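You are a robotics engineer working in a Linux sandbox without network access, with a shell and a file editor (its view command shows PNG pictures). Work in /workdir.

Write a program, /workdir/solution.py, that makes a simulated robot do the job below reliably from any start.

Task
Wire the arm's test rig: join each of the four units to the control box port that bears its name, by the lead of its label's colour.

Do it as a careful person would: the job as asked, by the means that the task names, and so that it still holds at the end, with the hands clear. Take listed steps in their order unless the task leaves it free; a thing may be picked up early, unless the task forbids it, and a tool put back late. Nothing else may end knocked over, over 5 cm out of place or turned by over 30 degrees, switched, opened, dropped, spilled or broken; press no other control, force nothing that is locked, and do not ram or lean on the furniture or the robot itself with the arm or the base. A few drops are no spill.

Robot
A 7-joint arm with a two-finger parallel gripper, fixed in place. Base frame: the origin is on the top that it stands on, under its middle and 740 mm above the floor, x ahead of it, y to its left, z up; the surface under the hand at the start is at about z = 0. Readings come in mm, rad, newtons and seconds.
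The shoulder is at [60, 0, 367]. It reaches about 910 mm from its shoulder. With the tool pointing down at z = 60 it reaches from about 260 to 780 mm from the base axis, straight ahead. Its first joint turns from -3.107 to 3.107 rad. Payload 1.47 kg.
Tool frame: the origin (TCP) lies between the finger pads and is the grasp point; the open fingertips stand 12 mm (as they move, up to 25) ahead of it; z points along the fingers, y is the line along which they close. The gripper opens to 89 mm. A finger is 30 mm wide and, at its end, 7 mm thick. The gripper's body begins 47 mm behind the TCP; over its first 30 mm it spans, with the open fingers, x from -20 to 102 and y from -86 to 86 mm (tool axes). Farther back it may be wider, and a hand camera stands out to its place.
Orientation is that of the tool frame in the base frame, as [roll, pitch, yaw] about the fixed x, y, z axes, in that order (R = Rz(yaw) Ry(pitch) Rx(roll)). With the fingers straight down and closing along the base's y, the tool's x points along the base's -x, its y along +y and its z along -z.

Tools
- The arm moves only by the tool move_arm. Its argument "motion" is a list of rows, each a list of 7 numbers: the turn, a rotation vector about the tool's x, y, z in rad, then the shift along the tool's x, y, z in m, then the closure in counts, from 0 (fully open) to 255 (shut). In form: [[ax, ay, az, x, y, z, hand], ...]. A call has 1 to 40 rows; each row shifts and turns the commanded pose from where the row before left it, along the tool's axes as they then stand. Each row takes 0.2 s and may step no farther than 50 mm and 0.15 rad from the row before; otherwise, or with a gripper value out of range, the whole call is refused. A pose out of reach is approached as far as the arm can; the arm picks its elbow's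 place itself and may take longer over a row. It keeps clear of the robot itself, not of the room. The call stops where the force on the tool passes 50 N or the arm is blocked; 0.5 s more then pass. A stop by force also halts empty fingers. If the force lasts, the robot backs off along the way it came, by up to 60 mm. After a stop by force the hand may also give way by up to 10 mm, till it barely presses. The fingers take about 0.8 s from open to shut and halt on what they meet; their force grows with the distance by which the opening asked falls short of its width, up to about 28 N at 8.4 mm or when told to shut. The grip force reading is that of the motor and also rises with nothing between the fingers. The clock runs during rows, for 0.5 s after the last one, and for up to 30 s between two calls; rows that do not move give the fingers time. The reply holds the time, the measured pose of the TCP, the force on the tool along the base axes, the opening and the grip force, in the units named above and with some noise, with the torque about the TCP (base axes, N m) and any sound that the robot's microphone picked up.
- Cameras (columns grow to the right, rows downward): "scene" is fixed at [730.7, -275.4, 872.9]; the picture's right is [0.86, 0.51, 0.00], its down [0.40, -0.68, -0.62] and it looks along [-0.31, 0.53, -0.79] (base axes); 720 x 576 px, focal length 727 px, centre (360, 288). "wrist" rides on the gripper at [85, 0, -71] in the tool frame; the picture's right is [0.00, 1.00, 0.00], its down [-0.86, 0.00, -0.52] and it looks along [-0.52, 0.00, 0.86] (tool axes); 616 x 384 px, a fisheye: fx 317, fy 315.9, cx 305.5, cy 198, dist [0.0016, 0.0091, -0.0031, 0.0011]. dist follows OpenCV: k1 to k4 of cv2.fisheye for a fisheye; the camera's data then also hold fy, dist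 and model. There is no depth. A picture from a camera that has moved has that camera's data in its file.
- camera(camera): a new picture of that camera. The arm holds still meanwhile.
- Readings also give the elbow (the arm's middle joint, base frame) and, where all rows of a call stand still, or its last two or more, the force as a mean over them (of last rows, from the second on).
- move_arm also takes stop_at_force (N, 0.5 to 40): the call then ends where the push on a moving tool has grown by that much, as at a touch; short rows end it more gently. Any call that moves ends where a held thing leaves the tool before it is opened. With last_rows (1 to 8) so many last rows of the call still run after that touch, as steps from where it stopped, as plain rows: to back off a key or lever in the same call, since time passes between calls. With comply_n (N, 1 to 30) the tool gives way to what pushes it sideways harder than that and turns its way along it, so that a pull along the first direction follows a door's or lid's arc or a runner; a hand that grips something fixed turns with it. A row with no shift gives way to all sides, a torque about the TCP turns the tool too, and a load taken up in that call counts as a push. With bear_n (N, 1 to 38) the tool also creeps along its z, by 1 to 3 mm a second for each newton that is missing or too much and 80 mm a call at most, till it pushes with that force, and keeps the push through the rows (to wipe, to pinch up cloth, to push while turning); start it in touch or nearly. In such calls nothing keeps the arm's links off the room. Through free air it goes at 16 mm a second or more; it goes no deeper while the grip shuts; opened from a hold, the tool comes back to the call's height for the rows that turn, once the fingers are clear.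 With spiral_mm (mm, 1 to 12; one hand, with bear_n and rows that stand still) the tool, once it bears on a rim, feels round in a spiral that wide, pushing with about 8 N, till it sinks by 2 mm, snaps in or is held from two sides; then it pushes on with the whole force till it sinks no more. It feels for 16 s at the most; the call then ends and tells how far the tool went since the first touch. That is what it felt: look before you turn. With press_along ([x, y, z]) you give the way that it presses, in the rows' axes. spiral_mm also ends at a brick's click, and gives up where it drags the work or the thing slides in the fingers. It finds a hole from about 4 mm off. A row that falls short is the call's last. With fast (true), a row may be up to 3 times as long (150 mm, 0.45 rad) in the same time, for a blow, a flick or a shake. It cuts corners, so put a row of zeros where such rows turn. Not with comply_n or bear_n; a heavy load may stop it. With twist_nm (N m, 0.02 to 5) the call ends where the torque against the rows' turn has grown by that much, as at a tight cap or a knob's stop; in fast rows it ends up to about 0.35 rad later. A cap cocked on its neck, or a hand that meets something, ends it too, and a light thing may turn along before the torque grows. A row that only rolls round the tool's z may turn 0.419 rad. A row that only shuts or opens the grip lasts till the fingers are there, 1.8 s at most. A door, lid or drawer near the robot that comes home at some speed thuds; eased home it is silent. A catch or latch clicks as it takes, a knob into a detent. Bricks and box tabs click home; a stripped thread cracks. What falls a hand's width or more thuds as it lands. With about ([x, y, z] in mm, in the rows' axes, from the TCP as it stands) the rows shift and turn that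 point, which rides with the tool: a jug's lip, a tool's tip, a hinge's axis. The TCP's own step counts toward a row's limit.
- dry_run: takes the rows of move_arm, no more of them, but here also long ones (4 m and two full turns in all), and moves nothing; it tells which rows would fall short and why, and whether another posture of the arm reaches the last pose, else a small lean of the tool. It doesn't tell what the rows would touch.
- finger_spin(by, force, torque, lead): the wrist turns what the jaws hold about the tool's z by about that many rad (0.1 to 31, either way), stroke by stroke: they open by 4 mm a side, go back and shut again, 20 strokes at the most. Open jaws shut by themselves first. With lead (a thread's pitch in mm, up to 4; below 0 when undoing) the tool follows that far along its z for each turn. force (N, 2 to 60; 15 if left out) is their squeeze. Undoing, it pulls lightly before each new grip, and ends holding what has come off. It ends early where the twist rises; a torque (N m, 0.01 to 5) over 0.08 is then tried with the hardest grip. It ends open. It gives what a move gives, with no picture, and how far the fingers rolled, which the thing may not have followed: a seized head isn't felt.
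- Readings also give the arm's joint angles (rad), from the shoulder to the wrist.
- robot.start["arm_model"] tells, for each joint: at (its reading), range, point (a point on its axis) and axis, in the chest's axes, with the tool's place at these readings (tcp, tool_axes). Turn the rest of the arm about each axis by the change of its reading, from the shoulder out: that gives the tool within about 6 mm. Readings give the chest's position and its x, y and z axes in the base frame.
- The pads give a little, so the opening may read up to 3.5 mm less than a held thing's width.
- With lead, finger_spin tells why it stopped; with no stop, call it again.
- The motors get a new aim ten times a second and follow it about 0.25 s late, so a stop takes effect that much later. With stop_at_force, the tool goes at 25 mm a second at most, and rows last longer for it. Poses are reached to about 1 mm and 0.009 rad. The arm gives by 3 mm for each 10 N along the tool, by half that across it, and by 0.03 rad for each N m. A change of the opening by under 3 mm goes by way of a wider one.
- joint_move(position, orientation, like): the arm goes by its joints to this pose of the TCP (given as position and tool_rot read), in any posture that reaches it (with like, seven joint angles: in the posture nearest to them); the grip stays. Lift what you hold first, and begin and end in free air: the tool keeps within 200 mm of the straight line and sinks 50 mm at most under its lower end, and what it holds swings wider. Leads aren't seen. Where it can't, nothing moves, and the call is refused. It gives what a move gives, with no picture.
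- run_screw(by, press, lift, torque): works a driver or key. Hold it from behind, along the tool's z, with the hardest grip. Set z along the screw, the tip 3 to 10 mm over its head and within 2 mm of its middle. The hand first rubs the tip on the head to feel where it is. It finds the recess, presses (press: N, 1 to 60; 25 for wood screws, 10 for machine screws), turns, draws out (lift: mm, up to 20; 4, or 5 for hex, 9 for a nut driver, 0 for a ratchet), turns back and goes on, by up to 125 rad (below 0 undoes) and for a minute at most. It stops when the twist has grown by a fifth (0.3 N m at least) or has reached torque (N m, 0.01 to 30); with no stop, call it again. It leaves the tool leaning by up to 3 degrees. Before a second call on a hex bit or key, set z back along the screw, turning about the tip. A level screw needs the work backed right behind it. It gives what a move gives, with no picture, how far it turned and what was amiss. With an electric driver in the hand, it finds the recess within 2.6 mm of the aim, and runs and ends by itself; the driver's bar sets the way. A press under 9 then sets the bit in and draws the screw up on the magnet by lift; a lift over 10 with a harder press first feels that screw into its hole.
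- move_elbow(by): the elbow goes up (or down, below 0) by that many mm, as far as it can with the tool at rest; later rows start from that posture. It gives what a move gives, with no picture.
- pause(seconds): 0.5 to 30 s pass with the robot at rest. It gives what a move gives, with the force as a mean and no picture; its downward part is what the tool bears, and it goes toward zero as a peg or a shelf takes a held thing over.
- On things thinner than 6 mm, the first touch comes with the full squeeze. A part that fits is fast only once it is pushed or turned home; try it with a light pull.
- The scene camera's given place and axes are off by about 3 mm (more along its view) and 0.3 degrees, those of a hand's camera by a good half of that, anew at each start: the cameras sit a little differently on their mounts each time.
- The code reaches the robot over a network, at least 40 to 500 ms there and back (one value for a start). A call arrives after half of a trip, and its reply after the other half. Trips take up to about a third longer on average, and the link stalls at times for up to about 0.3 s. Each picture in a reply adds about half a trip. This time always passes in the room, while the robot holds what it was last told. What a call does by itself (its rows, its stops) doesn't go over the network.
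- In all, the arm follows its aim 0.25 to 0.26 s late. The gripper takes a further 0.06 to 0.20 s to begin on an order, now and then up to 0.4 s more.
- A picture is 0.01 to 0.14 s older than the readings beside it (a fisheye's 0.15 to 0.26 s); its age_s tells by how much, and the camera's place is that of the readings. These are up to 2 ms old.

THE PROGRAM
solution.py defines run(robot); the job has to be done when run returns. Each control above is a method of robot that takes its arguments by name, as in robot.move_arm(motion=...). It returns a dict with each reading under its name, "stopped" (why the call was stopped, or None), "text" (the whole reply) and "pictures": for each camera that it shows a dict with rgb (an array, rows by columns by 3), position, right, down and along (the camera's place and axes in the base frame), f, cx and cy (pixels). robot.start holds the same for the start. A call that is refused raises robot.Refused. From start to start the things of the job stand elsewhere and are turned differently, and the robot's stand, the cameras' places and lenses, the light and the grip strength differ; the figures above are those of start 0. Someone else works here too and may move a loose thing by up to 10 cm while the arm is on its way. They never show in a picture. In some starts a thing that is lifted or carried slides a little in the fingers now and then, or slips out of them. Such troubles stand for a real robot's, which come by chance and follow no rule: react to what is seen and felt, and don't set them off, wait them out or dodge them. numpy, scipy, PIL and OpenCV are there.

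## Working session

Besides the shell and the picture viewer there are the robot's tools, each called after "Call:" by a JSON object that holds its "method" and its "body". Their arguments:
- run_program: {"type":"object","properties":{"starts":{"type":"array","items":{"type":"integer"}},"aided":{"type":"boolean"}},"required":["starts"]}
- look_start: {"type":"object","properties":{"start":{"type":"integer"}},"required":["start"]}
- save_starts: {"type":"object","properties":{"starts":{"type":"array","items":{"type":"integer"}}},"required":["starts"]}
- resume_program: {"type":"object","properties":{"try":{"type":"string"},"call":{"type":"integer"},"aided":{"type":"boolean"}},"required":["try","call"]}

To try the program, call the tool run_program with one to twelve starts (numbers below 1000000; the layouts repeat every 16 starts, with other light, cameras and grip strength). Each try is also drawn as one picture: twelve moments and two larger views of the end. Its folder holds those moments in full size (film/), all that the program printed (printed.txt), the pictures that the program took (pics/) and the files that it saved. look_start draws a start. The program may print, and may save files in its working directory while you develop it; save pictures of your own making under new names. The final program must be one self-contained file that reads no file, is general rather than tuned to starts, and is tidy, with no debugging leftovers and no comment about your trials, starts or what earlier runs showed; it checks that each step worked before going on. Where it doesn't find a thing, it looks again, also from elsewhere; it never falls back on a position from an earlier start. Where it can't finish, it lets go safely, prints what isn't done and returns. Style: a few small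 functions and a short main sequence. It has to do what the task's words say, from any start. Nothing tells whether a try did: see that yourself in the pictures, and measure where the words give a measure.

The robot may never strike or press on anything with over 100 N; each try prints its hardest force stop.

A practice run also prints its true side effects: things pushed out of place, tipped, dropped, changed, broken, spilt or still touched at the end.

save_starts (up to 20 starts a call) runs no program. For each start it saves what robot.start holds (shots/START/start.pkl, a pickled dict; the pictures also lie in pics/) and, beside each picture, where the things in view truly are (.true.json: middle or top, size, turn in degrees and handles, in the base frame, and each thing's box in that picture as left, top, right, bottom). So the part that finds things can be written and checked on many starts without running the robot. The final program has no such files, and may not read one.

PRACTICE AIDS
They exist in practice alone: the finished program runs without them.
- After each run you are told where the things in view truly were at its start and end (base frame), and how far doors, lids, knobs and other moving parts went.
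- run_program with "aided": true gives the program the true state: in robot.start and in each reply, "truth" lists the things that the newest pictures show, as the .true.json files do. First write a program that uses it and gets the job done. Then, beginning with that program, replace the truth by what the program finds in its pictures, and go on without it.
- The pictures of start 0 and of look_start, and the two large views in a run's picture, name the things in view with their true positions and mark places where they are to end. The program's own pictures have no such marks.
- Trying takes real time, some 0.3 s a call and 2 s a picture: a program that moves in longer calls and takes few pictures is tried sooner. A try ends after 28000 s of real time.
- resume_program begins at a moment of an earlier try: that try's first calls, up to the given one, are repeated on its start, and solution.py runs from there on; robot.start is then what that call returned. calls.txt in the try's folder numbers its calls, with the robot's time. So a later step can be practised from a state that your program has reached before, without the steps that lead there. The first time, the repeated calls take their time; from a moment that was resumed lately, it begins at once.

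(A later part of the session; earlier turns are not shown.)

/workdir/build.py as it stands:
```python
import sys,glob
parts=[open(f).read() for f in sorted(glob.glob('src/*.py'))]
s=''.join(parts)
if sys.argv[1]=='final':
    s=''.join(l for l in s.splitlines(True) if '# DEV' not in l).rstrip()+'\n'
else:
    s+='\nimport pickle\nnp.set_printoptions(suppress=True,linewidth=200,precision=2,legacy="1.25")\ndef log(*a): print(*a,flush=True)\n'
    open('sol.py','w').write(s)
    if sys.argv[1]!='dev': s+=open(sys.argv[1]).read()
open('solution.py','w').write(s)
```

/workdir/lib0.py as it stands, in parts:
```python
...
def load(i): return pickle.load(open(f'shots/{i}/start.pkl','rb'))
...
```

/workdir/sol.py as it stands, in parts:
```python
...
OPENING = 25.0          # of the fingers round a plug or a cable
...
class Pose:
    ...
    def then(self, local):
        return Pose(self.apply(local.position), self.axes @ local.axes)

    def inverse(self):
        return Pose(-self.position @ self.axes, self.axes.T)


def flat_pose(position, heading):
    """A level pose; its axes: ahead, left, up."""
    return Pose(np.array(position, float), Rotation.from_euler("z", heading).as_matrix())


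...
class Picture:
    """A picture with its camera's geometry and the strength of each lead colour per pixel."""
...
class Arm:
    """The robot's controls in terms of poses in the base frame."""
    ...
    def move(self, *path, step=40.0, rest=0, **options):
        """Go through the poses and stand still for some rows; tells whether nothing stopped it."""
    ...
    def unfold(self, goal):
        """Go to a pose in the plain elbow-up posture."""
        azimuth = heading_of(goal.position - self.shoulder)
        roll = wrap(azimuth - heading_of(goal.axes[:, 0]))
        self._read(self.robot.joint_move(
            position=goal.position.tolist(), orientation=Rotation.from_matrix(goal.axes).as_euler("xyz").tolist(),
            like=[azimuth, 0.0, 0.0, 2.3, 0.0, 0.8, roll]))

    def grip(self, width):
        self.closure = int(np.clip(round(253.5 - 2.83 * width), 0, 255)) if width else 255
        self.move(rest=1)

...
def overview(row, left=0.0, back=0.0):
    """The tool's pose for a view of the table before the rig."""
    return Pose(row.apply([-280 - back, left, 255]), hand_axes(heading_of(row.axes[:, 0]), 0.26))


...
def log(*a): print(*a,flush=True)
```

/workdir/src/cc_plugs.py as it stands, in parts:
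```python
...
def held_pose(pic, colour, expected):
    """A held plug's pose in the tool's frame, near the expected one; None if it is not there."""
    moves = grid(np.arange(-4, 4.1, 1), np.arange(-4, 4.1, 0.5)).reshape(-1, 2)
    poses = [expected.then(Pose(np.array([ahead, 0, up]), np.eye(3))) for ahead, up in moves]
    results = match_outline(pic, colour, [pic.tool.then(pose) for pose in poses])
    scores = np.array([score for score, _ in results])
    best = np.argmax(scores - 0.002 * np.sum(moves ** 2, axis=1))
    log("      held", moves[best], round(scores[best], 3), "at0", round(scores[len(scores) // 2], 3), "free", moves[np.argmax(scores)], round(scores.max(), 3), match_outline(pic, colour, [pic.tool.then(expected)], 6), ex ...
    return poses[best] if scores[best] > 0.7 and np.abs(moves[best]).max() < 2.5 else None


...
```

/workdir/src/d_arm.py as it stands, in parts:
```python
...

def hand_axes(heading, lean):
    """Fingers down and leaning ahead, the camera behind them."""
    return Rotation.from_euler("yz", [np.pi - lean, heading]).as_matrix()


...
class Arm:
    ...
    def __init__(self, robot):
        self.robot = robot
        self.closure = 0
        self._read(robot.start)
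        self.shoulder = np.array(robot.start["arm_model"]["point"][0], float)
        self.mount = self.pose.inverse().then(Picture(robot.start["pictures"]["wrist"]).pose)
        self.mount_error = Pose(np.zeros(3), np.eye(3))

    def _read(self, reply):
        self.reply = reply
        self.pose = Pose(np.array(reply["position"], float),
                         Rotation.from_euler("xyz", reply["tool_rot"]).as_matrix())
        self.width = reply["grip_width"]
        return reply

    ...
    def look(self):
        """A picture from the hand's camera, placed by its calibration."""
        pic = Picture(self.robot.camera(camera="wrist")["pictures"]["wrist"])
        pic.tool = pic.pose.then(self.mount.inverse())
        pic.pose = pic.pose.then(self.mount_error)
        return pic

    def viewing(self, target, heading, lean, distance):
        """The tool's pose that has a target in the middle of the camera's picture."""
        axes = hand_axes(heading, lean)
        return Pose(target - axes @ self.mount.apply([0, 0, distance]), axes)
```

Call:
{"method": "run_program", "body": {"starts": [0,12]}}

```text
start 0: the program ran to its end; ended at 44 s after 29 calls; force stops 0; side effects: none; picture: runs/009_start0/film.png
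truly, at the start (base frame, mm): red lead middle [361.0, 157.0, 4.0]; red plug middle [303.0, 277.0, 8.0], turned -15.0 degrees; red plug middle [390.0, 253.0, 8.0], turned -15.0 degrees; blue lead middle [315.0, 56.0, 4.0]; blue plug middle [264.0, 164.0, 8.0], turned 2.0 degrees; blue plug middle [354.0, 169.0, 8.0], turned 4.0 degrees; yellow lead middle [697.0, 84.0, 3.0]; yellow plug middle [740.0, 198.0, 8.0], turned 1.0 degrees; yellow plug middle [650.0, 196.0, 8.0], turned 1.0 degrees; green lead middle [496.0, 114.0, 3.0]; green plug middle [565.0, 213.0, 8.0], turned -13.0 degrees; green plug middle [478.0, 233.0, 8.0], turned -13.0 degrees
truly, at the end (base frame, mm): red lead middle [361.0, 157.0, 4.0]; red plug middle [303.0, 277.0, 8.0], turned -15.0 degrees; red plug middle [390.0, 253.0, 8.0], turned -15.0 degrees; blue lead middle [315.0, 56.0, 4.0]; blue plug middle [264.0, 164.0, 8.0], turned 2.0 degrees; blue plug middle [354.0, 169.0, 8.0], turned 4.0 degrees; yellow lead middle [697.0, 84.0, 3.0]; yellow plug middle [740.0, 198.0, 8.0], turned 1.0 degrees; yellow plug middle [650.0, 196.0, 8.0], turned 1.0 degrees; green lead middle [496.0, 114.0, 3.0]; green plug middle [565.0, 213.0, 8.0], turned -13.0 degrees; green plug middle [478.0, 233.0, 8.0], turned -13.0 degrees
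[ 85.4   -0.99 -69.6 ] [441.3, -135.5, 329.8] time: 0.0
position: [441.3, -135.5, 329.8]
tool_rot: [-3.141, 0.0, 3.141]
force: [0.8, 0.1, -0.4]
torque: [0.01, -0.02, 0.03]
grip_width: 88.9
gripper_force: 0.0
joint angles: [-1.012, -0.267, 0.621, 2.258, 0.173, 1.108, 2.656]
elbow: [65.5, 49.7, 661.6]
chest position: [0.1, 0.1, 366.9]
chest axes: [[1.0, -0.0002, 0.0], [0.0002, 1.0, 0.0], [0.0, 0.0, 1.0]]
[441.4, -135.4, 329.8] [441.4, -135.4, 329.8] [441.4, -135.4, 329.8] [-3.141, 0.0, 3.141] [ 85.5   -0.99 -69.6 ] [-51.74   0.07  85.58] [ -0.02 100.    -0.1 ]
[449.5, -0.4, 299.8] [449.5, -0.4, 299.8] [449.5, -0.4, 299.8] [3.141, 0.26, -2.841] [ 85.72  -0.83 -70.2 ] [-51.76  -0.04  85.56] [ -0.08 100.    -0.  ]
[450.0, 100.1, 250.4] [449.9, 100.1, 250.4] [450.0, 100.1, 250.4] [-3.138, 0.258, -1.571] [ 86.31   0.43 -70.35] [-51.71  -0.08  85.59] [ -0.03 100.     0.07]
[299.6, 200.1, 249.6] [299.6, 200.1, 249.6] [299.6, 200.1, 249.6] [-3.14, 0.26, -1.574] [ 86.29   0.76 -70.45] [-51.8   -0.15  85.53] [ -0.08 100.     0.14]
[599.3, 100.6, 249.8] [599.3, 100.6, 249.8] [599.3, 100.6, 249.8] [3.14, 0.257, -1.571] [ 85.97   0.79 -70.26] [-51.74  -0.04  85.58] [ -0.07 100.    -0.01]
[450.1, 0.0, 299.8] [450.1, 0.0, 299.8] [450.1, 0.0, 299.9] [3.138, 0.257, -0.141] [ 84.8    0.82 -70.26] [-51.69  -0.11  85.6 ] [ -0.01 100.     0.11]

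start 12: the program ran to its end; ended at 45 s after 29 calls; force stops 0; side effects: none; picture: runs/009_start12/film.png
truly, at the start (base frame, mm): red lead middle [353.0, 154.0, 3.0]; red plug middle [298.0, 262.0, 8.0], turned 5.0 degrees; red plug middle [387.0, 270.0, 8.0], turned 5.0 degrees; blue lead middle [301.0, 35.0, 3.0]; blue plug middle [258.0, 146.0, 8.0], turned -1.0 degrees; blue plug middle [348.0, 144.0, 8.0], turned -1.0 degrees; yellow lead middle [687.0, 110.0, 3.0]; yellow plug middle [709.0, 229.0, 8.0], turned 12.0 degrees; yellow plug middle [621.0, 211.0, 8.0], turned 12.0 degrees; green lead middle [505.0, 105.0, 3.0]; green plug middle [534.0, 223.0, 8.0], turned 8.0 degrees; green plug middle [445.0, 210.0, 8.0], turned 8.0 degrees
truly, at the end (base frame, mm): red lead middle [353.0, 154.0, 3.0]; red plug middle [298.0, 262.0, 8.0], turned 5.0 degrees; red plug middle [387.0, 270.0, 8.0], turned 5.0 degrees; blue lead middle [301.0, 35.0, 3.0]; blue plug middle [258.0, 146.0, 8.0], turned -1.0 degrees; blue plug middle [348.0, 144.0, 8.0], turned -1.0 degrees; yellow lead middle [687.0, 110.0, 3.0]; yellow plug middle [709.0, 229.0, 8.0], turned 12.0 degrees; yellow plug middle [621.0, 211.0, 8.0], turned 12.0 degrees; green lead middle [505.0, 105.0, 3.0]; green plug middle [534.0, 223.0, 8.0], turned 8.0 degrees; green plug middle [445.0, 210.0, 8.0], turned 8.0 degrees
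[ 85.3    1.88 -69.5 ] [299.5, 339.8, 314.4] time: 0.0
position: [299.5, 339.8, 314.4]
tool_rot: [-3.142, 0.0, -3.141]
force: [-0.7, -0.3, -0.5]
torque: [0.02, 0.01, 0.0]
grip_width: 89.0
gripper_force: 0.0
joint angles: [0.852, -0.164, 0.099, 2.257, 0.019, 1.049, -2.201]
elbow: [57.5, 5.5, 664.5]
chest position: [-0.2, -0.1, 366.9]
chest axes: [[1.0, -0.0002, 0.0], [0.0002, 1.0, 0.0], [0.0, 0.0, 1.0]]
[299.4, 339.9, 314.4] [299.4, 339.9, 314.4] [299.4, 339.9, 314.4] [-3.142, 0.0, -3.141] [ 85.3    1.78 -69.5 ] [-51.74   0.15  85.57] [  0.19 100.    -0.08]
[450.5, -0.1, 299.4] [450.6, -0.1, 299.4] [450.5, -0.1, 299.4] [-3.137, 0.26, -2.84] [ 84.91   1.68 -69.89] [-51.73   0.17  85.59] [  0.3  100.    -0.02]
[450.1, 99.9, 250.2] [450.1, 99.9, 250.2] [450.1, 99.9, 250.2] [-3.14, 0.262, -1.576] [ 83.57  -0.42 -69.41] [-51.72   0.24  85.58] [  0.32 100.    -0.08]
[299.6, 199.8, 249.8] [299.6, 199.8, 249.8] [299.6, 199.8, 249.8] [-3.142, 0.26, -1.573] [ 83.81  -0.09 -69.27] [-51.75   0.16  85.57] [  0.4  100.     0.05]
[599.3, 101.6, 249.9] [599.3, 101.6, 249.9] [599.3, 101.6, 249.9] [3.14, 0.257, -1.573] [ 83.79  -0.01 -69.48] [-51.72   0.16  85.58] [  0.26 100.    -0.04]
[450.1, 0.1, 299.8] [450.1, 0.1, 299.8] [450.1, 0.1, 299.8] [3.141, 0.258, -0.143] [ 85.15  -1.54 -69.63] [-51.74   0.14  85.57] [  0.33 100.     0.03]
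```

```bash
cd /workdir && python3 - <<'E'
s=open('src/d_arm.py').read()
s=s.replace('''        self.closure = 0
        self._read(robot.start)
''','''        self.closure = 0
        self.offset = np.zeros(3)       # from the tool's readings to the places that its camera gives
        self._read(robot.start)
''')
s=s.replace('''        self.mount = self.pose.inverse().then(Picture(robot.start["pictures"]["wrist"]).pose)
''','')
s=s.replace('''Pose(np.array(reply["position"], float),
                         Rotation.from_euler("xyz", reply["tool_rot"]).as_matrix())''','''Pose(self.offset + reply["position"], Rotation.from_euler("xyz", reply["tool_rot"]).as_matrix())''')
s=s.replace('''        pic = Picture(self.robot.camera(camera="wrist")["pictures"]["wrist"])
        pic.tool = pic.pose.then(self.mount.inverse())
''','''        reply = self.robot.pause(seconds=0.5)
        pic = Picture(self.robot.camera(camera="wrist")["pictures"]["wrist"])
        pic.tool = pic.pose.then(MOUNT.inverse())
        self.offset = pic.tool.position - reply["position"]
        self._read(reply)
        log("      look", self.offset, reply["time"])  # DEV
''')
s=s.replace('self.mount.apply','MOUNT.apply')
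s=s.replace('''def hand_axes(''','''MOUNT = Pose(np.array([85.0, 0.0, -71.0]),      # the hand's camera in the tool's frame
             np.array([[0.0, -0.8557, -0.5174], [1.0, 0.0, 0.0], [0.0, -0.5174, 0.8557]]))


def hand_axes(''',1)
open('src/d_arm.py','w').write(s)
s=open('src/cc_plugs.py').read()
s=s.replace('''    return poses[best] if scores[best] > 0.7 and np.abs(moves[best]).max() < 2.5 else None''','''    return expected''')
open('src/cc_plugs.py','w').write(s)
E
python3 build.py dev
```

```text
(no output)
```

Call:
{"method": "run_program", "body": {"starts": [0,12]}}

```text
start 0: the program ran to its end; ended at 2888 s after 2208 calls; force stops 0; side effects: none; picture: runs/010_start0/film.png
truly, at the start (base frame, mm): red lead middle [361.0, 157.0, 4.0]; red plug middle [303.0, 277.0, 8.0], turned -15.0 degrees; red plug middle [390.0, 253.0, 8.0], turned -15.0 degrees; blue lead middle [315.0, 56.0, 4.0]; blue plug middle [264.0, 164.0, 8.0], turned 2.0 degrees; blue plug middle [354.0, 169.0, 8.0], turned 4.0 degrees; yellow lead middle [697.0, 84.0, 3.0]; yellow plug middle [740.0, 198.0, 8.0], turned 1.0 degrees; yellow plug middle [650.0, 196.0, 8.0], turned 1.0 degrees; green lead middle [496.0, 114.0, 3.0]; green plug middle [565.0, 213.0, 8.0], turned -13.0 degrees; green plug middle [478.0, 233.0, 8.0], turned -13.0 degrees
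truly, at the end (base frame, mm): red lead middle [328.0, 229.0, 22.0]; red plug middle [195.0, 322.0, 45.0], turned 0.0 degrees; red plug middle [428.0, 322.0, 45.0], turned 0.0 degrees; blue lead middle [333.0, 213.0, 23.0]; blue plug middle [285.0, 321.0, 45.0], turned 0.0 degrees; blue plug middle [384.0, 321.0, 45.0], turned 0.0 degrees; yellow lead middle [697.0, 84.0, 3.0]; yellow plug middle [740.0, 198.0, 8.0], turned 1.0 degrees; yellow plug middle [650.0, 196.0, 8.0], turned 1.0 degrees; green lead middle [546.0, 114.0, 3.0]; green plug middle [598.0, 214.0, 8.0], turned 1.0 degrees; green plug middle [480.0, 236.0, 8.0], turned 15.0 degrees
e last pose)
   dry would fall short: row 5, 6, 7 (row 5: the arm is stretched; short by 27.0 mm and 0.017 rad; another posture of the arm reaches the last pose)
  try yellow [738.61 194.47]
   dry would fall short: row 5, 6, 7, 8 (row 5: the arm is stretched; short by 61.0 mm and 0.0 rad; another posture of the arm reaches the last pose)
   dry would fall short: row 5, 6, 7, 8 (row 5: the arm is stretched; short by 58.0 mm and 0.035 rad; another posture of the arm reaches the last pose)
  try green [598.74 210.97]
   dry every row is in reach
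      look [-0.54 -0.59 -1.07] 2792.5
      fit green [597.43 209.97] 89.4 [(0.83, 4), (0.72, 0)]
      look [-0.46 -0.81 -0.9 ] 2796.9
      fit green [597.59 210.03] 88.6 [(0.82, 4), (0.76, 0)]
   crowding 0 0
   stopped stopped in row 8: the force on the tool changed by as much as was asked; the commanded pose now lies on the ro [596.84 199.19  27.3 ] [0.3, -0.3, -0.2]
   down [-0.47  0.1  -0.23] [0.3, -0.3, -0.2]
   shut 15.8 27.9 [-0.2, -0.5, 0.2]
      look [-0.64 -0.76 -0.74] 2810.6
      held [ 1. -2.] 0.763 at0 0.703 free [ 4. -4.] 0.793 [(0.746472, array([ 0.83, -4.15]))] [-5.52 -0.   22.04]
   aim [-90.47  89.12  25.58]
   pushed 81.8 None [-81.77  88.83  23.68] [-0.6, -0.4, -0.5] 15.8 2822.2
      look [-0.62 -0.91 -1.15] 2824.5
      held [ 1. -2.] 0.779 at0 0.715 free [ 4. -4.] 0.81 [(0.76765007, array([ 0.83, -4.15]))] [-5.52 -0.   22.04]
   aim [-79.52  90.3   22.08]
   pushed 74.8 None [-74.82  89.71  19.08] [0.7, 0.3, -0.5] 15.8 2834.9
      look [-0.55 -0.99 -1.35] 2837.2
      held [ 1. -2.] 0.748 at0 0.687 free [ 4. -4.] 0.778 [(0.73693615, array([ 0.83, -4.15]))] [-5.52 -0.   22.04]
   aim [-72.1   90.94  17.77]
   pushed 67.9 None [-67.9   90.24  16.17] [1.7, 0.2, 0.2] 15.8 2847.4
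      look [-0.59 -0.98 -1.15] 2849.8
      held [ 1. -2.] 0.797 at0 0.733 free [ 4. -4.] 0.826 [(0.7834084, array([ 0.83, -4.15]))] [-5.52 -0.   22.04]
   aim [-66.79  89.38  16.18]
   pushed 61.6 None [-61.59  87.98  15.98] [-0.3, 0.3, -0.5] 15.8 2861.0
      look [-0.35 -1.1  -1.05] 2863.3
      held [ 1. -2.] 0.746 at0 0.684 free [ 4. -4.] 0.777 [(0.733433, array([ 0.83, -4.15]))] [-5.52 -0.   22.04]
   aim [-61.21  88.14  14.77]
   pushed 58.6 None [-58.61  87.24  15.57] [0.8, 0.7, -0.2] 15.8 2873.3
   stopped stopped in row 6: the force on the tool changed by as much as was asked; the commanded pose now lies on the ro [597.25 198.5   32.45] [-0.3, -0.4, 0.4]
      look [-0.6  -0.77 -1.08] 2887.2
filled 4 2887.2

start 12: the program ran to its end; ended at 450 s after 273 calls; force stops 0; side effects: none; picture: runs/010_start12/film.png
truly, at the start (base frame, mm): red lead middle [353.0, 154.0, 3.0]; red plug middle [298.0, 262.0, 8.0], turned 5.0 degrees; red plug middle [387.0, 270.0, 8.0], turned 5.0 degrees; blue lead middle [301.0, 35.0, 3.0]; blue plug middle [258.0, 146.0, 8.0], turned -1.0 degrees; blue plug middle [348.0, 144.0, 8.0], turned -1.0 degrees; yellow lead middle [687.0, 110.0, 3.0]; yellow plug middle [709.0, 229.0, 8.0], turned 12.0 degrees; yellow plug middle [621.0, 211.0, 8.0], turned 12.0 degrees; green lead middle [505.0, 105.0, 3.0]; green plug middle [534.0, 223.0, 8.0], turned 8.0 degrees; green plug middle [445.0, 210.0, 8.0], turned 8.0 degrees
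truly, at the end (base frame, mm): red lead middle [312.0, 225.0, 22.0]; red plug middle [195.0, 322.0, 45.0], turned 0.0 degrees; red plug middle [428.0, 322.0, 45.0], turned -1.0 degrees; blue lead middle [332.0, 214.0, 23.0]; blue plug middle [285.0, 321.0, 45.0], turned 0.0 degrees; blue plug middle [384.0, 321.0, 45.0], turned 0.0 degrees; yellow lead middle [569.0, 213.0, 22.0]; yellow plug middle [615.0, 323.0, 45.0], turned 0.0 degrees; yellow plug middle [516.0, 323.0, 45.0], turned 0.0 degrees; green lead middle [589.0, 224.0, 26.0]; green plug middle [705.0, 322.0, 45.0], turned 0.0 degrees; green plug middle [472.0, 322.0, 45.0], turned 0.0 degrees
2.7
      held [1. 0.] 0.729 at0 0.707 free [ 4. -1.] 0.757 [(0.7458968, array([-1.58,  0.79]))] [-5.84  0.   21.98]
   aim [-17.56   0.1    0.03]
   stopped stopped in row 14: the force on the tool changed by as much as was asked; the commanded pose now lies on the r [472.02 308.31  64.47] [-0.4, -1.5, -0.1]
   pushed 2.5 snap [-2.46 -0.   -0.27] [-0.4, -1.5, -0.1] 15.9 359.9
      look [-0.45  1.6  -1.15] 364.2
      seat green 1.5 0.81
      look [-0.45  1.71 -1.34] 370.4
      fit blue [371.81 218.6 ] 76.3 [(0.63, 0), (0.65, 4)]
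step 370.4 [('blue', [372.0, 219.0], 76, 40, 66)]
  try blue [371.81 218.6 ]
   dry every row is in reach
      look [-0.44  1.61 -1.21] 375.8
      fit blue [372.71 218.01] 74.3 [(0.82, 4), (0.73, 0)]
      look [-0.29  2.14 -1.15] 380.1
      fit blue [372.69 218.07] 73.7 [(0.78, 4), (0.74, 0)]
   crowding 396 219
      look [-0.41  1.57 -1.14] 384.8
      fit blue [372.59 218.18] 74.8 [(0.69, 0), (0.72, 4)]
   dry every row is in reach
   dry every row is in reach
   tow blue 36 [351.32 157.95   4.5 ] 66 [370.63  85.48   4.5 ] 94
   stopped stopped in row 8: the force on the tool changed by as much as was asked; the commanded pose now lies on the ro [351.19 157.97  25.56] [0.5, -0.5, 0.8]
   down [-0.12  0.02 -0.32] [0.5, -0.5, 0.8]
   shut 3.3 28.3 [-0.2, -0.3, 0.3]
      look [-0.18  1.62 -1.18] 407.0
      fit blue [408.73 129.29] 40.0 [(0.78, 4), (0.66, 0)]
step 407.0 [('blue', [409.0, 129.0], 40, 0, 66)]
  try blue [408.73 129.29]
   dry every row is in reach
      look [-0.36  1.77 -1.48] 412.6
      fit blue [408.14 129.26] 40.6 [(0.82, 4), (0.72, 0)]
      look [-0.42  2.04 -1.46] 416.8
      fit blue [407.89 128.8 ] 39.4 [(0.79, 4), (0.74, 0)]
   crowding 0 0
   stopped stopped in row 8: the force on the tool changed by as much as was asked; the commanded pose now lies on the ro [398.48 122.04  26.74] [0.0, 0.2, 0.2]
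   down [-0.96  0.19 -0.8 ] [0.0, 0.2, 0.2]
   shut 15.9 28.3 [-0.6, -0.2, -0.2]
      look [-0.38  1.73 -1.44] 430.5
      held [ 2. -1.] 0.801 at0 0.782 free [ 3.  -1.5] 0.811 [(0.7978163, array([-0.79,  0.  ]))] [-5.89  0.   21.52]
   aim [-17.47  -0.16   0.18]
   stopped stopped in row 14: the force on the tool changed by as much as was asked; the commanded pose now lies on the r [383.52 309.73  63.96] [0.1, -0.2, -0.1]
   pushed 1.1 snap [-1.07  0.54 -0.32] [0.1, -0.2, -0.1] 15.9 439.4
      look [-0.36  1.78 -1.35] 443.2
      seat blue 1.0 0.86
      look [-0.39  1.67 -1.21] 449.3
filled 8 449.3
```

```bash
cd /workdir && grep -v "      fit\|      look" runs/010_start0/printed.txt | cut -c1-230 | sed -n 5,100p
```

```text
tints [0.72 0.93 0.1  0.07 0.08 0.09 0.59 0.76] [0 1 6 7] [3 2 1 0] likeness [[0.0, 0.64, 0.04, 0.0], [0.95, 0.0, 0.0, 0.34], [0.41, 0.0, 0.0, 0.98], [0.0, 0.07, 0.71, 0.0]]
step 66.0 [('red', [302.0, 274.0], 79, 0, 255), ('red', [389.0, 250.0], 76, 0, 22), ('blue', [353.0, 168.0], 95, 0, 66), ('blue', [263.0, 162.0], 94, 0, 165), ('yellow', [649.0, 192.0], 89, 0, -66), ('yellow', [739.0, 194.0], 88, 
  try red [301.99 274.46]
   dry every row is in reach
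   crowding 0 0
   stopped stopped in row 8: the force on the tool changed by as much as was asked; the commanded pose now lies on the ro [298.78 262.15  27.68] [0.2, -0.4, 0.5]
   down [-0.59 -1.12  0.15] [0.2, -0.4, 0.5]
   shut 15.9 28.4 [-0.3, 0.5, -0.1]
      held [ 3.  -1.5] 0.776 at0 0.731 free [ 4. -2.] 0.783 [(0.73591423, array([-0.83,  0.  ]))] [-5.97 -0.   22.15]
   aim [-18.2   -0.36  -0.44]
   stopped stopped in row 15: the force on the tool changed by as much as was asked; the commanded pose now lies on the r [194.91 307.68  64.83] [-0.3, -1.5, 1.0]
   pushed 0.9 snap [-0.9  -0.65 -0.04] [-0.3, -1.5, 1.0] 15.9 101.6
      seat red 1.5 0.81
step 113.5 [('red', [389.0, 260.0], 53, 0, 22), ('yellow', [649.0, 192.0], 90, 0, -66), ('yellow', [739.0, 194.0], 89, 0, -165), ('green', [564.0, 210.0], 73, 0, -255), ('green', [476.0, 231.0], 79, 0, -22), ('blue', [345.0, 169.0
  try red [389.34 259.87]
   dry every row is in reach
   crowding 0 0
   stopped stopped in row 8: the force on the tool changed by as much as was asked; the commanded pose now lies on the ro [381.75 250.91  27.03] [0.0, -0.1, 0.5]
   down [-0.29  0.5  -0.5 ] [0.0, -0.1, 0.5]
   shut 16.0 28.4 [0.2, 0.3, 0.9]
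      held [ 3. -1.] 0.754 at0 0.71 free [ 4.  -2.5] 0.772 [(0.71854204, array([ 1.67, -0.83]))] [-5.16 -0.   21.74]
   aim [-18.44  -0.06   0.37]
   stopped stopped in row 15: the force on the tool changed by as much as was asked; the commanded pose now lies on the r [427.7  308.29  65.16] [0.7, -0.7, 1.3]
   pushed 0.9 snap [-0.94 -0.36  0.47] [0.7, -0.7, 1.3] 16.0 151.2
      seat red 1.0 0.81
step 162.5 [('blue', [263.0, 163.0], 94, 0, 165), ('yellow', [650.0, 193.0], 88, 0, -66), ('yellow', [739.0, 194.0], 89, 0, -165), ('green', [564.0, 210.0], 74, 0, -255), ('green', [476.0, 231.0], 78, 0, -22), ('blue', [357.0, 198
  try blue [262.6  162.73]
   dry every row is in reach
   crowding 0 0
   stopped stopped in row 8: the force on the tool changed by as much as was asked; the commanded pose now lies on the ro [264.07 151.68  27.39] [-0.5, -0.6, 1.6]
   down [ 0.31  0.41 -0.14] [-0.5, -0.6, 1.6]
   shut 15.8 27.5 [-0.7, 0.3, 1.9]
      held [ 2. -1.] 0.692 at0 0.663 free [ 4. -2.] 0.712 [(0.6626573, array([0., 0.]))] [-4.92  0.   22.1 ]
   aim [-18.02  -0.14   0.48]
   stopped stopped in row 16: the force on the tool changed by as much as was asked; the commanded pose now lies on the r [284.41 308.5   64.97] [0.8, -1.2, 0.8]
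   pushed 0.9 snap [-0.92 -0.03 -0.12] [0.8, -1.2, 0.8] 15.8 201.8
      seat blue 1.5 0.86
step 213.3 [('blue', [374.0, 213.0], 54, 1, 66), ('yellow', [649.0, 192.0], 91, 0, -66), ('yellow', [738.0, 194.0], 89, 0, -165), ('green', [565.0, 210.0], 74, 0, -255), ('green', [476.0, 231.0], 80, 0, -22)]
  try blue [374.12 213.03]
   dry every row is in reach
   crowding 1 1
   stopped stopped in row 8: the force on the tool changed by as much as was asked; the commanded pose now lies on the ro [369.13 204.04  27.55] [-0.4, -0.8, 0.6]
   down [ 1.33 -0.02  0.01] [-0.4, -0.8, 0.6]
   shut 16.2 27.7 [0.7, 0.2, 0.0]
      held [ 2.  -1.5] 0.707 at0 0.675 free [ 4. -3.] 0.726 [(0.68510294, array([ 0.83, -0.83]))] [-4.43  0.   22.05]
   aim [-18.08  -0.51   0.24]
   stopped stopped in row 16: the force on the tool changed by as much as was asked; the commanded pose now lies on the r [383.98 309.78  65.11] [-1.0, -1.5, -0.2]
   pushed 0.1 snap [-0.08 -0.61 -0.06] [-1.0, -1.5, -0.2] 16.2 247.9
      seat blue 1.0 0.85
step 258.9 [('yellow', [649.0, 192.0], 90, 0, -66), ('yellow', [739.0, 194.0], 88, 0, -165), ('green', [564.0, 210.0], 74, 0, -255), ('green', [476.0, 230.0], 79, 0, -22)]
  try yellow [648.76 192.04]
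   dry would fall short: row 5, 6, 7 (row 5: the arm is stretched; short by 31.0 mm and 0.0 rad; another posture of the arm reaches the last pose)
   dry would fall short: row 5, 6, 7 (row 5: the arm is stretched; short by 23.0 mm and 0.017 rad; another posture of the arm reaches the last pose)
  try yellow [738.71 194.43]
   dry would fall short: row 5, 6, 7, 8 (row 5: the arm is stretched; short by 60.0 mm and 0.0 rad; another posture of the arm reaches the last pose)
   dry would fall short: row 5, 6, 7, 8 (row 5: the arm is stretched; short by 55.0 mm and 0.017 rad; another posture of the arm reaches the last pose)
  try green [564.2  209.84]
   dry every row is in reach
   crowding 0 0
   stopped stopped in row 8: the force on the tool changed by as much as was asked; the commanded pose now lies on the ro [561.19 198.14  27.22] [-0.5, -0.9, 1.2]
   down [-0.09 -0.45 -0.31] [-0.5, -0.9, 1.2]
   shut 15.6 27.8 [-0.5, 0.8, 0.0]
      held [ 3.  -1.5] 0.723 at0 0.678 free [ 4.  -2.5] 0.734 [(0.6858386, array([ 0.83, -0.83]))] [-5.78  0.   22.15]
   aim [-73.85  87.55  25.98]
   pushed 70.9 None [-70.85  87.45  25.28] [-0.5, -0.2, -0.3] 15.6 296.9
      held [ 3.  -1.5] 0.652 at0 0.611 free [ 4.  -2.5] 0.663 [(0.6186367, array([ 1.66, -0.83]))] [-5.78  0.   22.15]
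   aim [-70.63  86.87  25.18]
   pushed 68.6 None [-68.63  87.87  24.18] [0.1, -0.4, 0.5] 15.6 309.0
      held [ 2.  -1.5] 0.678 at0 0.649 free [ 4.  -2.5] 0.701 [(0.65899295, array([ 1.66, -0.83]))] [-5.78  0.   22.15]
   aim [-66.07  87.33  22.27]
   pushed 63.8 None [-63.77  86.03  20.67] [0.4, -0.4, -0.9] 15.6 321.9
      held [ 2.  -1.5] 0.696 at0 0.667 free [ 4.  -2.5] 0.719 [(0.67586356, array([ 0.83, -0.83]))] [-5.78  0.   22.15]
   aim [-63.84  85.6   20.4 ]
   pushed 62.2 None [-62.24  85.91  19.9 ] [-1.1, 0.2, 0.1] 15.6 334.5
      held [ 3.  -1.5] 0.661 at0 0.621 free [ 4.  -2.5] 0.672 [(0.62934583, array([ 1.66, -0.83]))] [-5.78  0.   22.15]
   aim [-61.39  86.07  18.47]
   pushed 58.9 None [-58.89  86.07  17.37] [-0.7, -0.1, -0.1] 15.6 346.8
step 360.6 [('yellow', [649.0, 192.0], 90, 0, -66), ('yellow', [739.0, 194.0], 89, 0, -165), ('green', [599.0, 213.0], 86, 0, -255), ('green', [481.0, 234.0], 97, 0, -22)]
  try yellow [649.24 192.4 ]
   dry would fall short: row 5, 6, 7 (row 5: the arm is stretched; short by 32.0 mm and 0.0 rad; another posture of the arm reaches the last pose)
   dry would fall short: row 5, 6, 7 (row 5: the arm is stretched; short by 26.0 mm and 0.017 rad; another posture of the arm reaches the last pose)
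  try yellow [739.1 194.5]
   dry would fall short: row 5, 6, 7, 8 (row 5: the arm is stretched; short by 61.0 mm and 0.0 rad; another posture of the arm reaches the last pose)
   dry would fall short: row 5, 6, 7, 8 (row 5: the arm is stretched; short by 57.0 mm and 0.035 rad; another posture of the arm reaches the last pose)
  try green [598.65 212.53]
   dry every row is in reach
   crowding 0 0
   stopped stopped in row 8: the force on the tool changed by as much as was asked; the commanded pose now lies on the ro [596.43 199.62  27.58] [-0.9, -0.7, 0.9]
   down [-0.7  -1.22  0.05] [-0.9, -0.7, 0.9]
   shut 16.1 27.4 [0.4, -0.5, -0.3]
      held [ 3.  -1.5] 0.695 at0 0.654 free [ 4.  -2.5] 0.705 [(0.66342396, array([ 0.82, -0.82]))] [-6.63 -0.   22.72]
   aim [-89.48  90.11  24.38]
   pushed 84.9 None [-84.88  89.41  23.88] [0.9, 0.1, -0.6] 16.1 397.4
      held [ 3.  -1.5] 0.686 at0 0.646 free [ 4.  -2.5] 0.697 [(0.655417, array([ 0.82, -0.82]))] [-6.63 -0.   22.72]
   aim [-81.29  90.13  22.65]
   pushed 78.8 None [-78.79  90.23  21.45] [-0.1, -1.0, -0.1] 16.1 409.9
```

View /workdir/runs/010_start0/film.png

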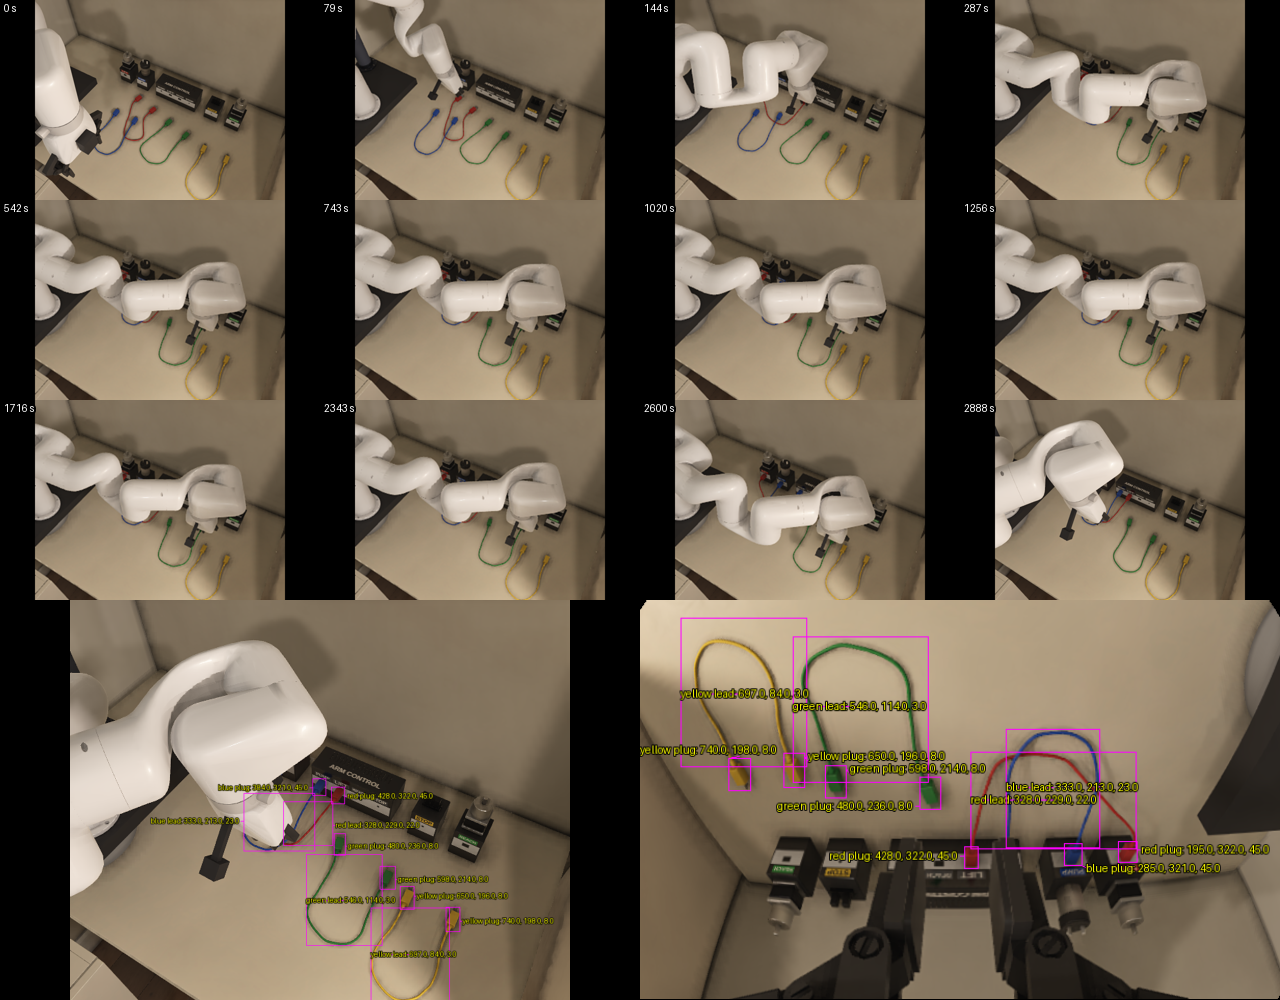

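```bash
cd /workdir && grep -v "      fit\|      look" runs/010_start12/printed.txt | cut -c1-200 | sed -n 5,100p
```

```text
tints [0.74 0.91 0.05 0.01 0.02 0.03 0.65 0.75] [0 1 6 7] [3 2 1 0] likeness [[0.0, 0.81, 0.08, 0.0], [0.74, 0.0, 0.0, 0.36], [0.41, 0.0, 0.0, 0.96], [0.0, 0.2, 0.71, 0.0]]
step 63.5 [('red', [298.0, 262.0], 98, 0, 255), ('red', [388.0, 270.0], 97, 0, 22), ('blue', [348.0, 145.0], 89, 0, 66), ('blue', [258.0, 147.0], 90, 0, 165), ('yellow', [622.0, 210.0], 100, 0, -66), 
  try red [298.03 261.93]
   dry every row is in reach
   crowding 0 0
   stopped stopped in row 8: the force on the tool changed by as much as was asked; the commanded pose now lies on the ro [298.91 250.5   26.82] [-0.8, 0.2, -0.2]
   down [ 0.15  0.28 -0.71] [-0.8, 0.2, -0.2]
   shut 16.0 27.4 [-0.5, -0.1, 0.3]
      held [1. 0.] 0.714 at0 0.704 free [ 4.  -2.5] 0.739 [(0.73935336, array([-1.58, -0.79]))] [-6.15 -0.   21.8 ]
   aim [-18.04   0.28   0.23]
   stopped stopped in row 15: the force on the tool changed by as much as was asked; the commanded pose now lies on the r [195.26 309.84  64.82] [-0.6, -1.3, -0.2]
   pushed 0.7 snap [-0.74 -0.12  0.33] [-0.6, -1.3, -0.2] 16.0 97.1
      seat red 1.5 0.8
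step 108.1 [('red', [386.0, 269.0], 87, 0, 22), ('blue', [258.0, 147.0], 92, 0, 165), ('yellow', [622.0, 210.0], 100, 0, -66), ('yellow', [710.0, 228.0], 97, 0, -165), ('green', [535.0, 222.0], 94, 0,
  try red [385.55 268.56]
   dry every row is in reach
   crowding 0 0
   stopped stopped in row 8: the force on the tool changed by as much as was asked; the commanded pose now lies on the ro [385.7  255.73  26.94] [0.3, -0.3, 0.5]
   down [ 1.21 -1.06 -0.6 ] [0.3, -0.3, 0.5]
   shut 16.1 27.5 [1.8, -0.4, 1.1]
      held [ 2. -1.] 0.783 at0 0.761 free [ 4.  -2.5] 0.802 [(0.7687742, array([-0.79, -0.79]))] [-6.32  0.   21.93]
   aim [-18.39  -0.37   0.26]
   stopped stopped in row 11: the force on the tool changed by as much as was asked; the commanded pose now lies on the r [428.19 297.74  63.92] [-0.5, -0.4, 0.5]
   pushed 12.6 None [-12.59  -0.17  -0.64] [-0.5, -0.4, 0.5] 16.1 138.8
      held [ 2.  -1.5] 0.794 at0 0.769 free [ 4.  -2.5] 0.809 [(0.7778193, array([-0.79, -0.79]))] [-6.32  0.   21.93]
   aim [-17.89  -0.06   2.22]
   stopped stopped in row 15: the force on the tool changed by as much as was asked; the commanded pose now lies on the r [428.18 309.54  65.09] [-0.7, -1.3, -0.3]
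   pushed 0.8 snap [-0.79 -0.16  0.52] [-0.7, -1.3, -0.3] 16.1 148.5
      seat red 1.0 0.84
step 158.3 [('blue', [256.0, 147.0], 96, 0, 165), ('yellow', [622.0, 210.0], 100, 0, -66), ('yellow', [710.0, 229.0], 97, 0, -165), ('green', [535.0, 223.0], 94, 0, -255), ('green', [446.0, 210.0], 96
  try blue [255.8 146.8]
   dry every row is in reach
   crowding 0 0
   stopped stopped in row 8: the force on the tool changed by as much as was asked; the commanded pose now lies on the ro [257.13 136.62  26.97] [0.3, 0.3, 0.8]
   down [ 0.27  0.77 -0.57] [0.3, 0.3, 0.8]
   shut 15.7 28.1 [0.9, 0.8, -0.6]
      held [ 2.  -1.5] 0.721 at0 0.7 free [ 4.  -2.5] 0.74 [(0.73263174, array([-1.6, -0.8]))] [-4.59  0.   21.62]
   aim [-18.23   0.06  -0.53]
   stopped stopped in row 15: the force on the tool changed by as much as was asked; the commanded pose now lies on the r [284.52 311.36  64.68] [-0.6, -1.3, 2.7]
   pushed 0.6 snap [-0.63  0.57 -0.03] [-0.6, -1.3, 2.7] 15.7 190.4
      seat blue 0.5 0.86
step 201.0 [('yellow', [622.0, 211.0], 100, 0, -66), ('yellow', [710.0, 229.0], 97, 0, -165), ('green', [535.0, 223.0], 94, 0, -255), ('green', [446.0, 210.0], 97, 0, -22), ('blue', [372.0, 218.0], 76
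  try yellow [622.   210.76]
   dry every row is in reach
   crowding 0 0
   stopped stopped in row 8: the force on the tool changed by as much as was asked; the commanded pose now lies on the ro [624.85 200.73  26.77] [-0.7, 0.2, 0.3]
   down [ 1.17  2.02 -0.76] [-0.7, 0.2, 0.3]
   shut 16.0 27.7 [-0.3, -0.1, 0.1]
      held [0. 0.] 0.846 at0 0.846 free [ 4.  -2.5] 0.861 [(0.85081667, array([-0.8,  0. ]))] [-3.89  0.   21.19]
   aim [-17.68   0.05  -0.3 ]
   stopped stopped in row 16: the force on the tool changed by as much as was asked; the commanded pose now lies on the r [515.66 312.04  63.88] [0.5, -0.9, 0.1]
   pushed 0.8 snap [-0.78  0.35 -0.6 ] [0.5, -0.9, 0.1] 16.0 234.7
      seat yellow 1.5 0.85
step 245.2 [('yellow', [703.0, 234.0], 48, 0, -165), ('green', [535.0, 222.0], 94, 14, -255), ('green', [446.0, 210.0], 97, 0, -22), ('blue', [372.0, 219.0], 77, 35, 66)]
  try yellow [703.19 233.61]
   dry every row is in reach
   crowding 0 0
   stopped stopped in row 8: the force on the tool changed by as much as was asked; the commanded pose now lies on the ro [695.25 225.11  27.22] [-0.3, -0.6, 0.1]
   down [-1.04 -0.16 -0.32] [-0.3, -0.6, 0.1]
   shut 15.9 28.2 [-0.9, 0.6, -0.6]
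      held [1. 0.] 0.838 at0 0.828 free [ 3.  -1.5] 0.843 [(0.82805157, array([0.  , 0.79]))] [-6.09 -0.   21.87]
   aim [-17.66  -0.41  -0.16]
   stopped stopped in row 16: the force on the tool changed by as much as was asked; the commanded pose now lies on the r [615.23 309.92  64.81] [-0.1, -0.8, -0.3]
   pushed 0.6 snap [-0.56 -0.21  0.24] [-0.1, -0.8, -0.3] 15.9 277.4
      seat yellow 1.5 0.84
step 288.2 [('green', [536.0, 223.0], 95, 14, -255), ('green', [446.0, 209.0], 97, 0, -22), ('blue', [372.0, 218.0], 77, 40, 66)]
  try green [535.54 222.56]
   dry every row is in reach
   crowding 0 0
   stopped stopped in row 8: the force on the tool changed by as much as was asked; the commanded pose now lies on the ro [536.81 211.31  26.87] [-0.7, -0.3, 0.2]
   down [ 1.11  0.47 -0.66] [-0.7, -0.3, 0.2]
   shut 16.1 28.5 [-0.4, 0.2, 0.7]
      held [ 3. -1.] 0.827 at0 0.785 free [ 4.  -1.5] 0.832 [(0.78726643, array([0. , 0.8]))] [-4.58  0.   21.23]
   aim [-18.09   0.11  -0.56]
   stopped stopped in row 16: the force on the tool changed by as much as was asked; the commanded pose now lies on the r [705.11 310.9   64.58] [-0.3, -1.2, -0.5]
   pushed 1.2 snap [-1.19 -0.09  0.24] [-0.3, -1.2, -0.5] 16.1 316.3
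      seat green 1.0 0.84
step 327.0 [('green', [449.0, 218.0], 139, 0, -22), ('blue', [372.0, 219.0], 76, 40, 66)]
  try green [449.15 217.59]
   dry every row is in reach
   crowding 0 0
   stopped stopped in row 8: the force on the tool changed by as much as was asked; the commanded pose now lies on the ro [458.68 210.09  27.15] [-0.1, -0.5, -0.1]
   down [ 1.08  0.45 -0.39] [-0.1, -0.5, -0.1]
   shut 15.9 27.9 [-0.3, -0.1, -0.4]
      held [1. 0.] 0.729 at0 0.707 free [ 4. -1.] 0.757 [(0.7458968, array([-1.58,  0.79]))] [-5.84  0.   21.98]
   aim [-17.56   0.1    0.03]
   stopped stopped in row 14: the force on the tool changed by as much as was asked; the commanded pose now lies on the r [472.02 308.31  64.47] [-0.4, -1.5, -0.1]
   pushed 2.5 snap [-2.46 -0.   -0.27] [-0.4, -1.5, -0.1] 15.9 359.9
      seat green 1.5 0.81
step 370.4 [('blue', [372.0, 219.0], 76, 40, 66)]
  try blue [371.81 218.6 ]
   dry every row is in reach
   crowding 396 219
   dry every row is in reach
   dry every row is in reach
   tow blue 36 [351.32 157.95   4.5 ] 66 [370.63  85.48   4.5 ] 94
```

```bash
cd /workdir && python3 - <<'E'
s=open('src/d_arm.py').read()
s=s.replace('''log("      look", self.offset, reply["time"])  # DEV''','''log("      look", self.offset, reply["time"], reply["joint angles"], reply["elbow"])  # DEV''')
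open('src/d_arm.py','w').write(s)
E
grep -n "" runs/010_start0/calls.txt | sed -n 38,100p | cut -c1-60 | tr '\n' ';'; python3 - <<'E'
import pickle
st=pickle.load(open('/workdir/shots/0/start.pkl','rb')); print(st['arm_model']['range'])
E
ls runs/010_start0/film
```

```text
38:38 61.5 s move_arm;39:39 64.8 s move_arm;40:40 66.0 s pause;41:41 66.3 s camera;42:42 71.4 s dry_run;43:43 74.4 s move_arm;44:44 75.7 s pause;45:45 76.0 s camera;46:46 79.0 s move_arm;47:47 80.3 s pause;48:48 80.6 s camera;49:49 82.9 s move_arm;50:50 84.1 s move_arm;51:51 85.3 s move_arm;52:52 87.9 s move_arm;53:53 89.3 s move_arm;54:54 92.9 s move_arm;55:55 94.2 s pause;56:56 94.5 s camera;57:57 96.7 s move_arm;58:58 97.8 s move_arm;59:59 101.6 s move_arm;60:60 103.0 s move_arm;61:61 104.8 s move_arm;62:62 106.1 s pause;63:63 106.4 s camera;64:64 108.5 s move_arm;65:65 112.2 s move_arm;66:66 113.5 s pause;67:67 113.8 s camera;68:68 119.4 s dry_run;69:69 122.3 s move_arm;70:70 123.6 s pause;71:71 123.9 s camera;72:72 126.8 s move_arm;73:73 128.2 s pause;74:74 128.5 s camera;75:75 131.0 s move_arm;76:76 132.2 s move_arm;77:77 133.4 s move_arm;78:78 134.6 s move_arm;79:79 137.3 s move_arm;80:80 138.7 s move_arm;81:81 143.5 s move_arm;82:82 145.0 s pause;83:83 145.3 s camera;84:84 147.4 s move_arm;85:85 151.2 s move_arm;86:86 152.9 s move_arm;87:87 154.5 s move_arm;88:88 155.8 s pause;89:89 156.1 s camera;90:90 158.1 s move_arm;91:91 161.2 s move_arm;92:92 162.5 s pause;93:93 162.8 s camera;94:94 168.4 s dry_run;95:95 171.3 s move_arm;96:96 172.5 s pause;97:97 172.9 s camera;98:98 176.0 s move_arm;99:99 177.3 s pause;100:100 177.6 s camera;[[-3.05433, 3.05433], [-2.02458, 2.05949], [-3.05433, 3.05433], [-0.05236, 3.15905], [-3.05433, 3.05433], [-1.65806, 3.10669], [-3.05433, 3.05433]]
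00_0s.png
01_79s.png
02_144s.png
03_287s.png
04_542s.png
05_743s.png
06_1020s.png
07_1256s.png
08_1716s.png
09_2343s.png
10_2600s.png
11_2888s.png
```

```bash
cd /workdir && cat > x2.py <<'E'

def run(robot):
    arm=Arm(robot); row=flat_pose([449.7,333.7,0],np.pi/2)
    def J(t): log(t,arm.pose.position,arm.reply['joint angles'],arm.reply['elbow'],arm.reply['time'],arm.reply['stopped'])
    arm.unfold(overview(row)); arm.grip(OPENING); J('over')
    A=hand_axes(np.pi/2,.26)
    for rep in range(2):
      for p,h in (([300,262,150],1.35),([300,262,60],1.35),([300,262,92],1.57),([195,285,92],1.57),([195,285,65],1.57),([195,308,65],1.57),([195,280,115],1.57),([450,54,255],1.57),([382,250,70],.92),([428,290,92],1.57),([450,54,255],1.57),([264,150,70],1.6),([450,54,255],1.57),([700,200,70],1.6),([450,54,255],1.57)):
        arm.move(Pose(np.array(p,float),hand_axes(h,.26)),rest=2); J('go')
      arm.unfold(overview(row)); J('unfold')
E
python3 build.py x2.py
```

```text
(no output)
```

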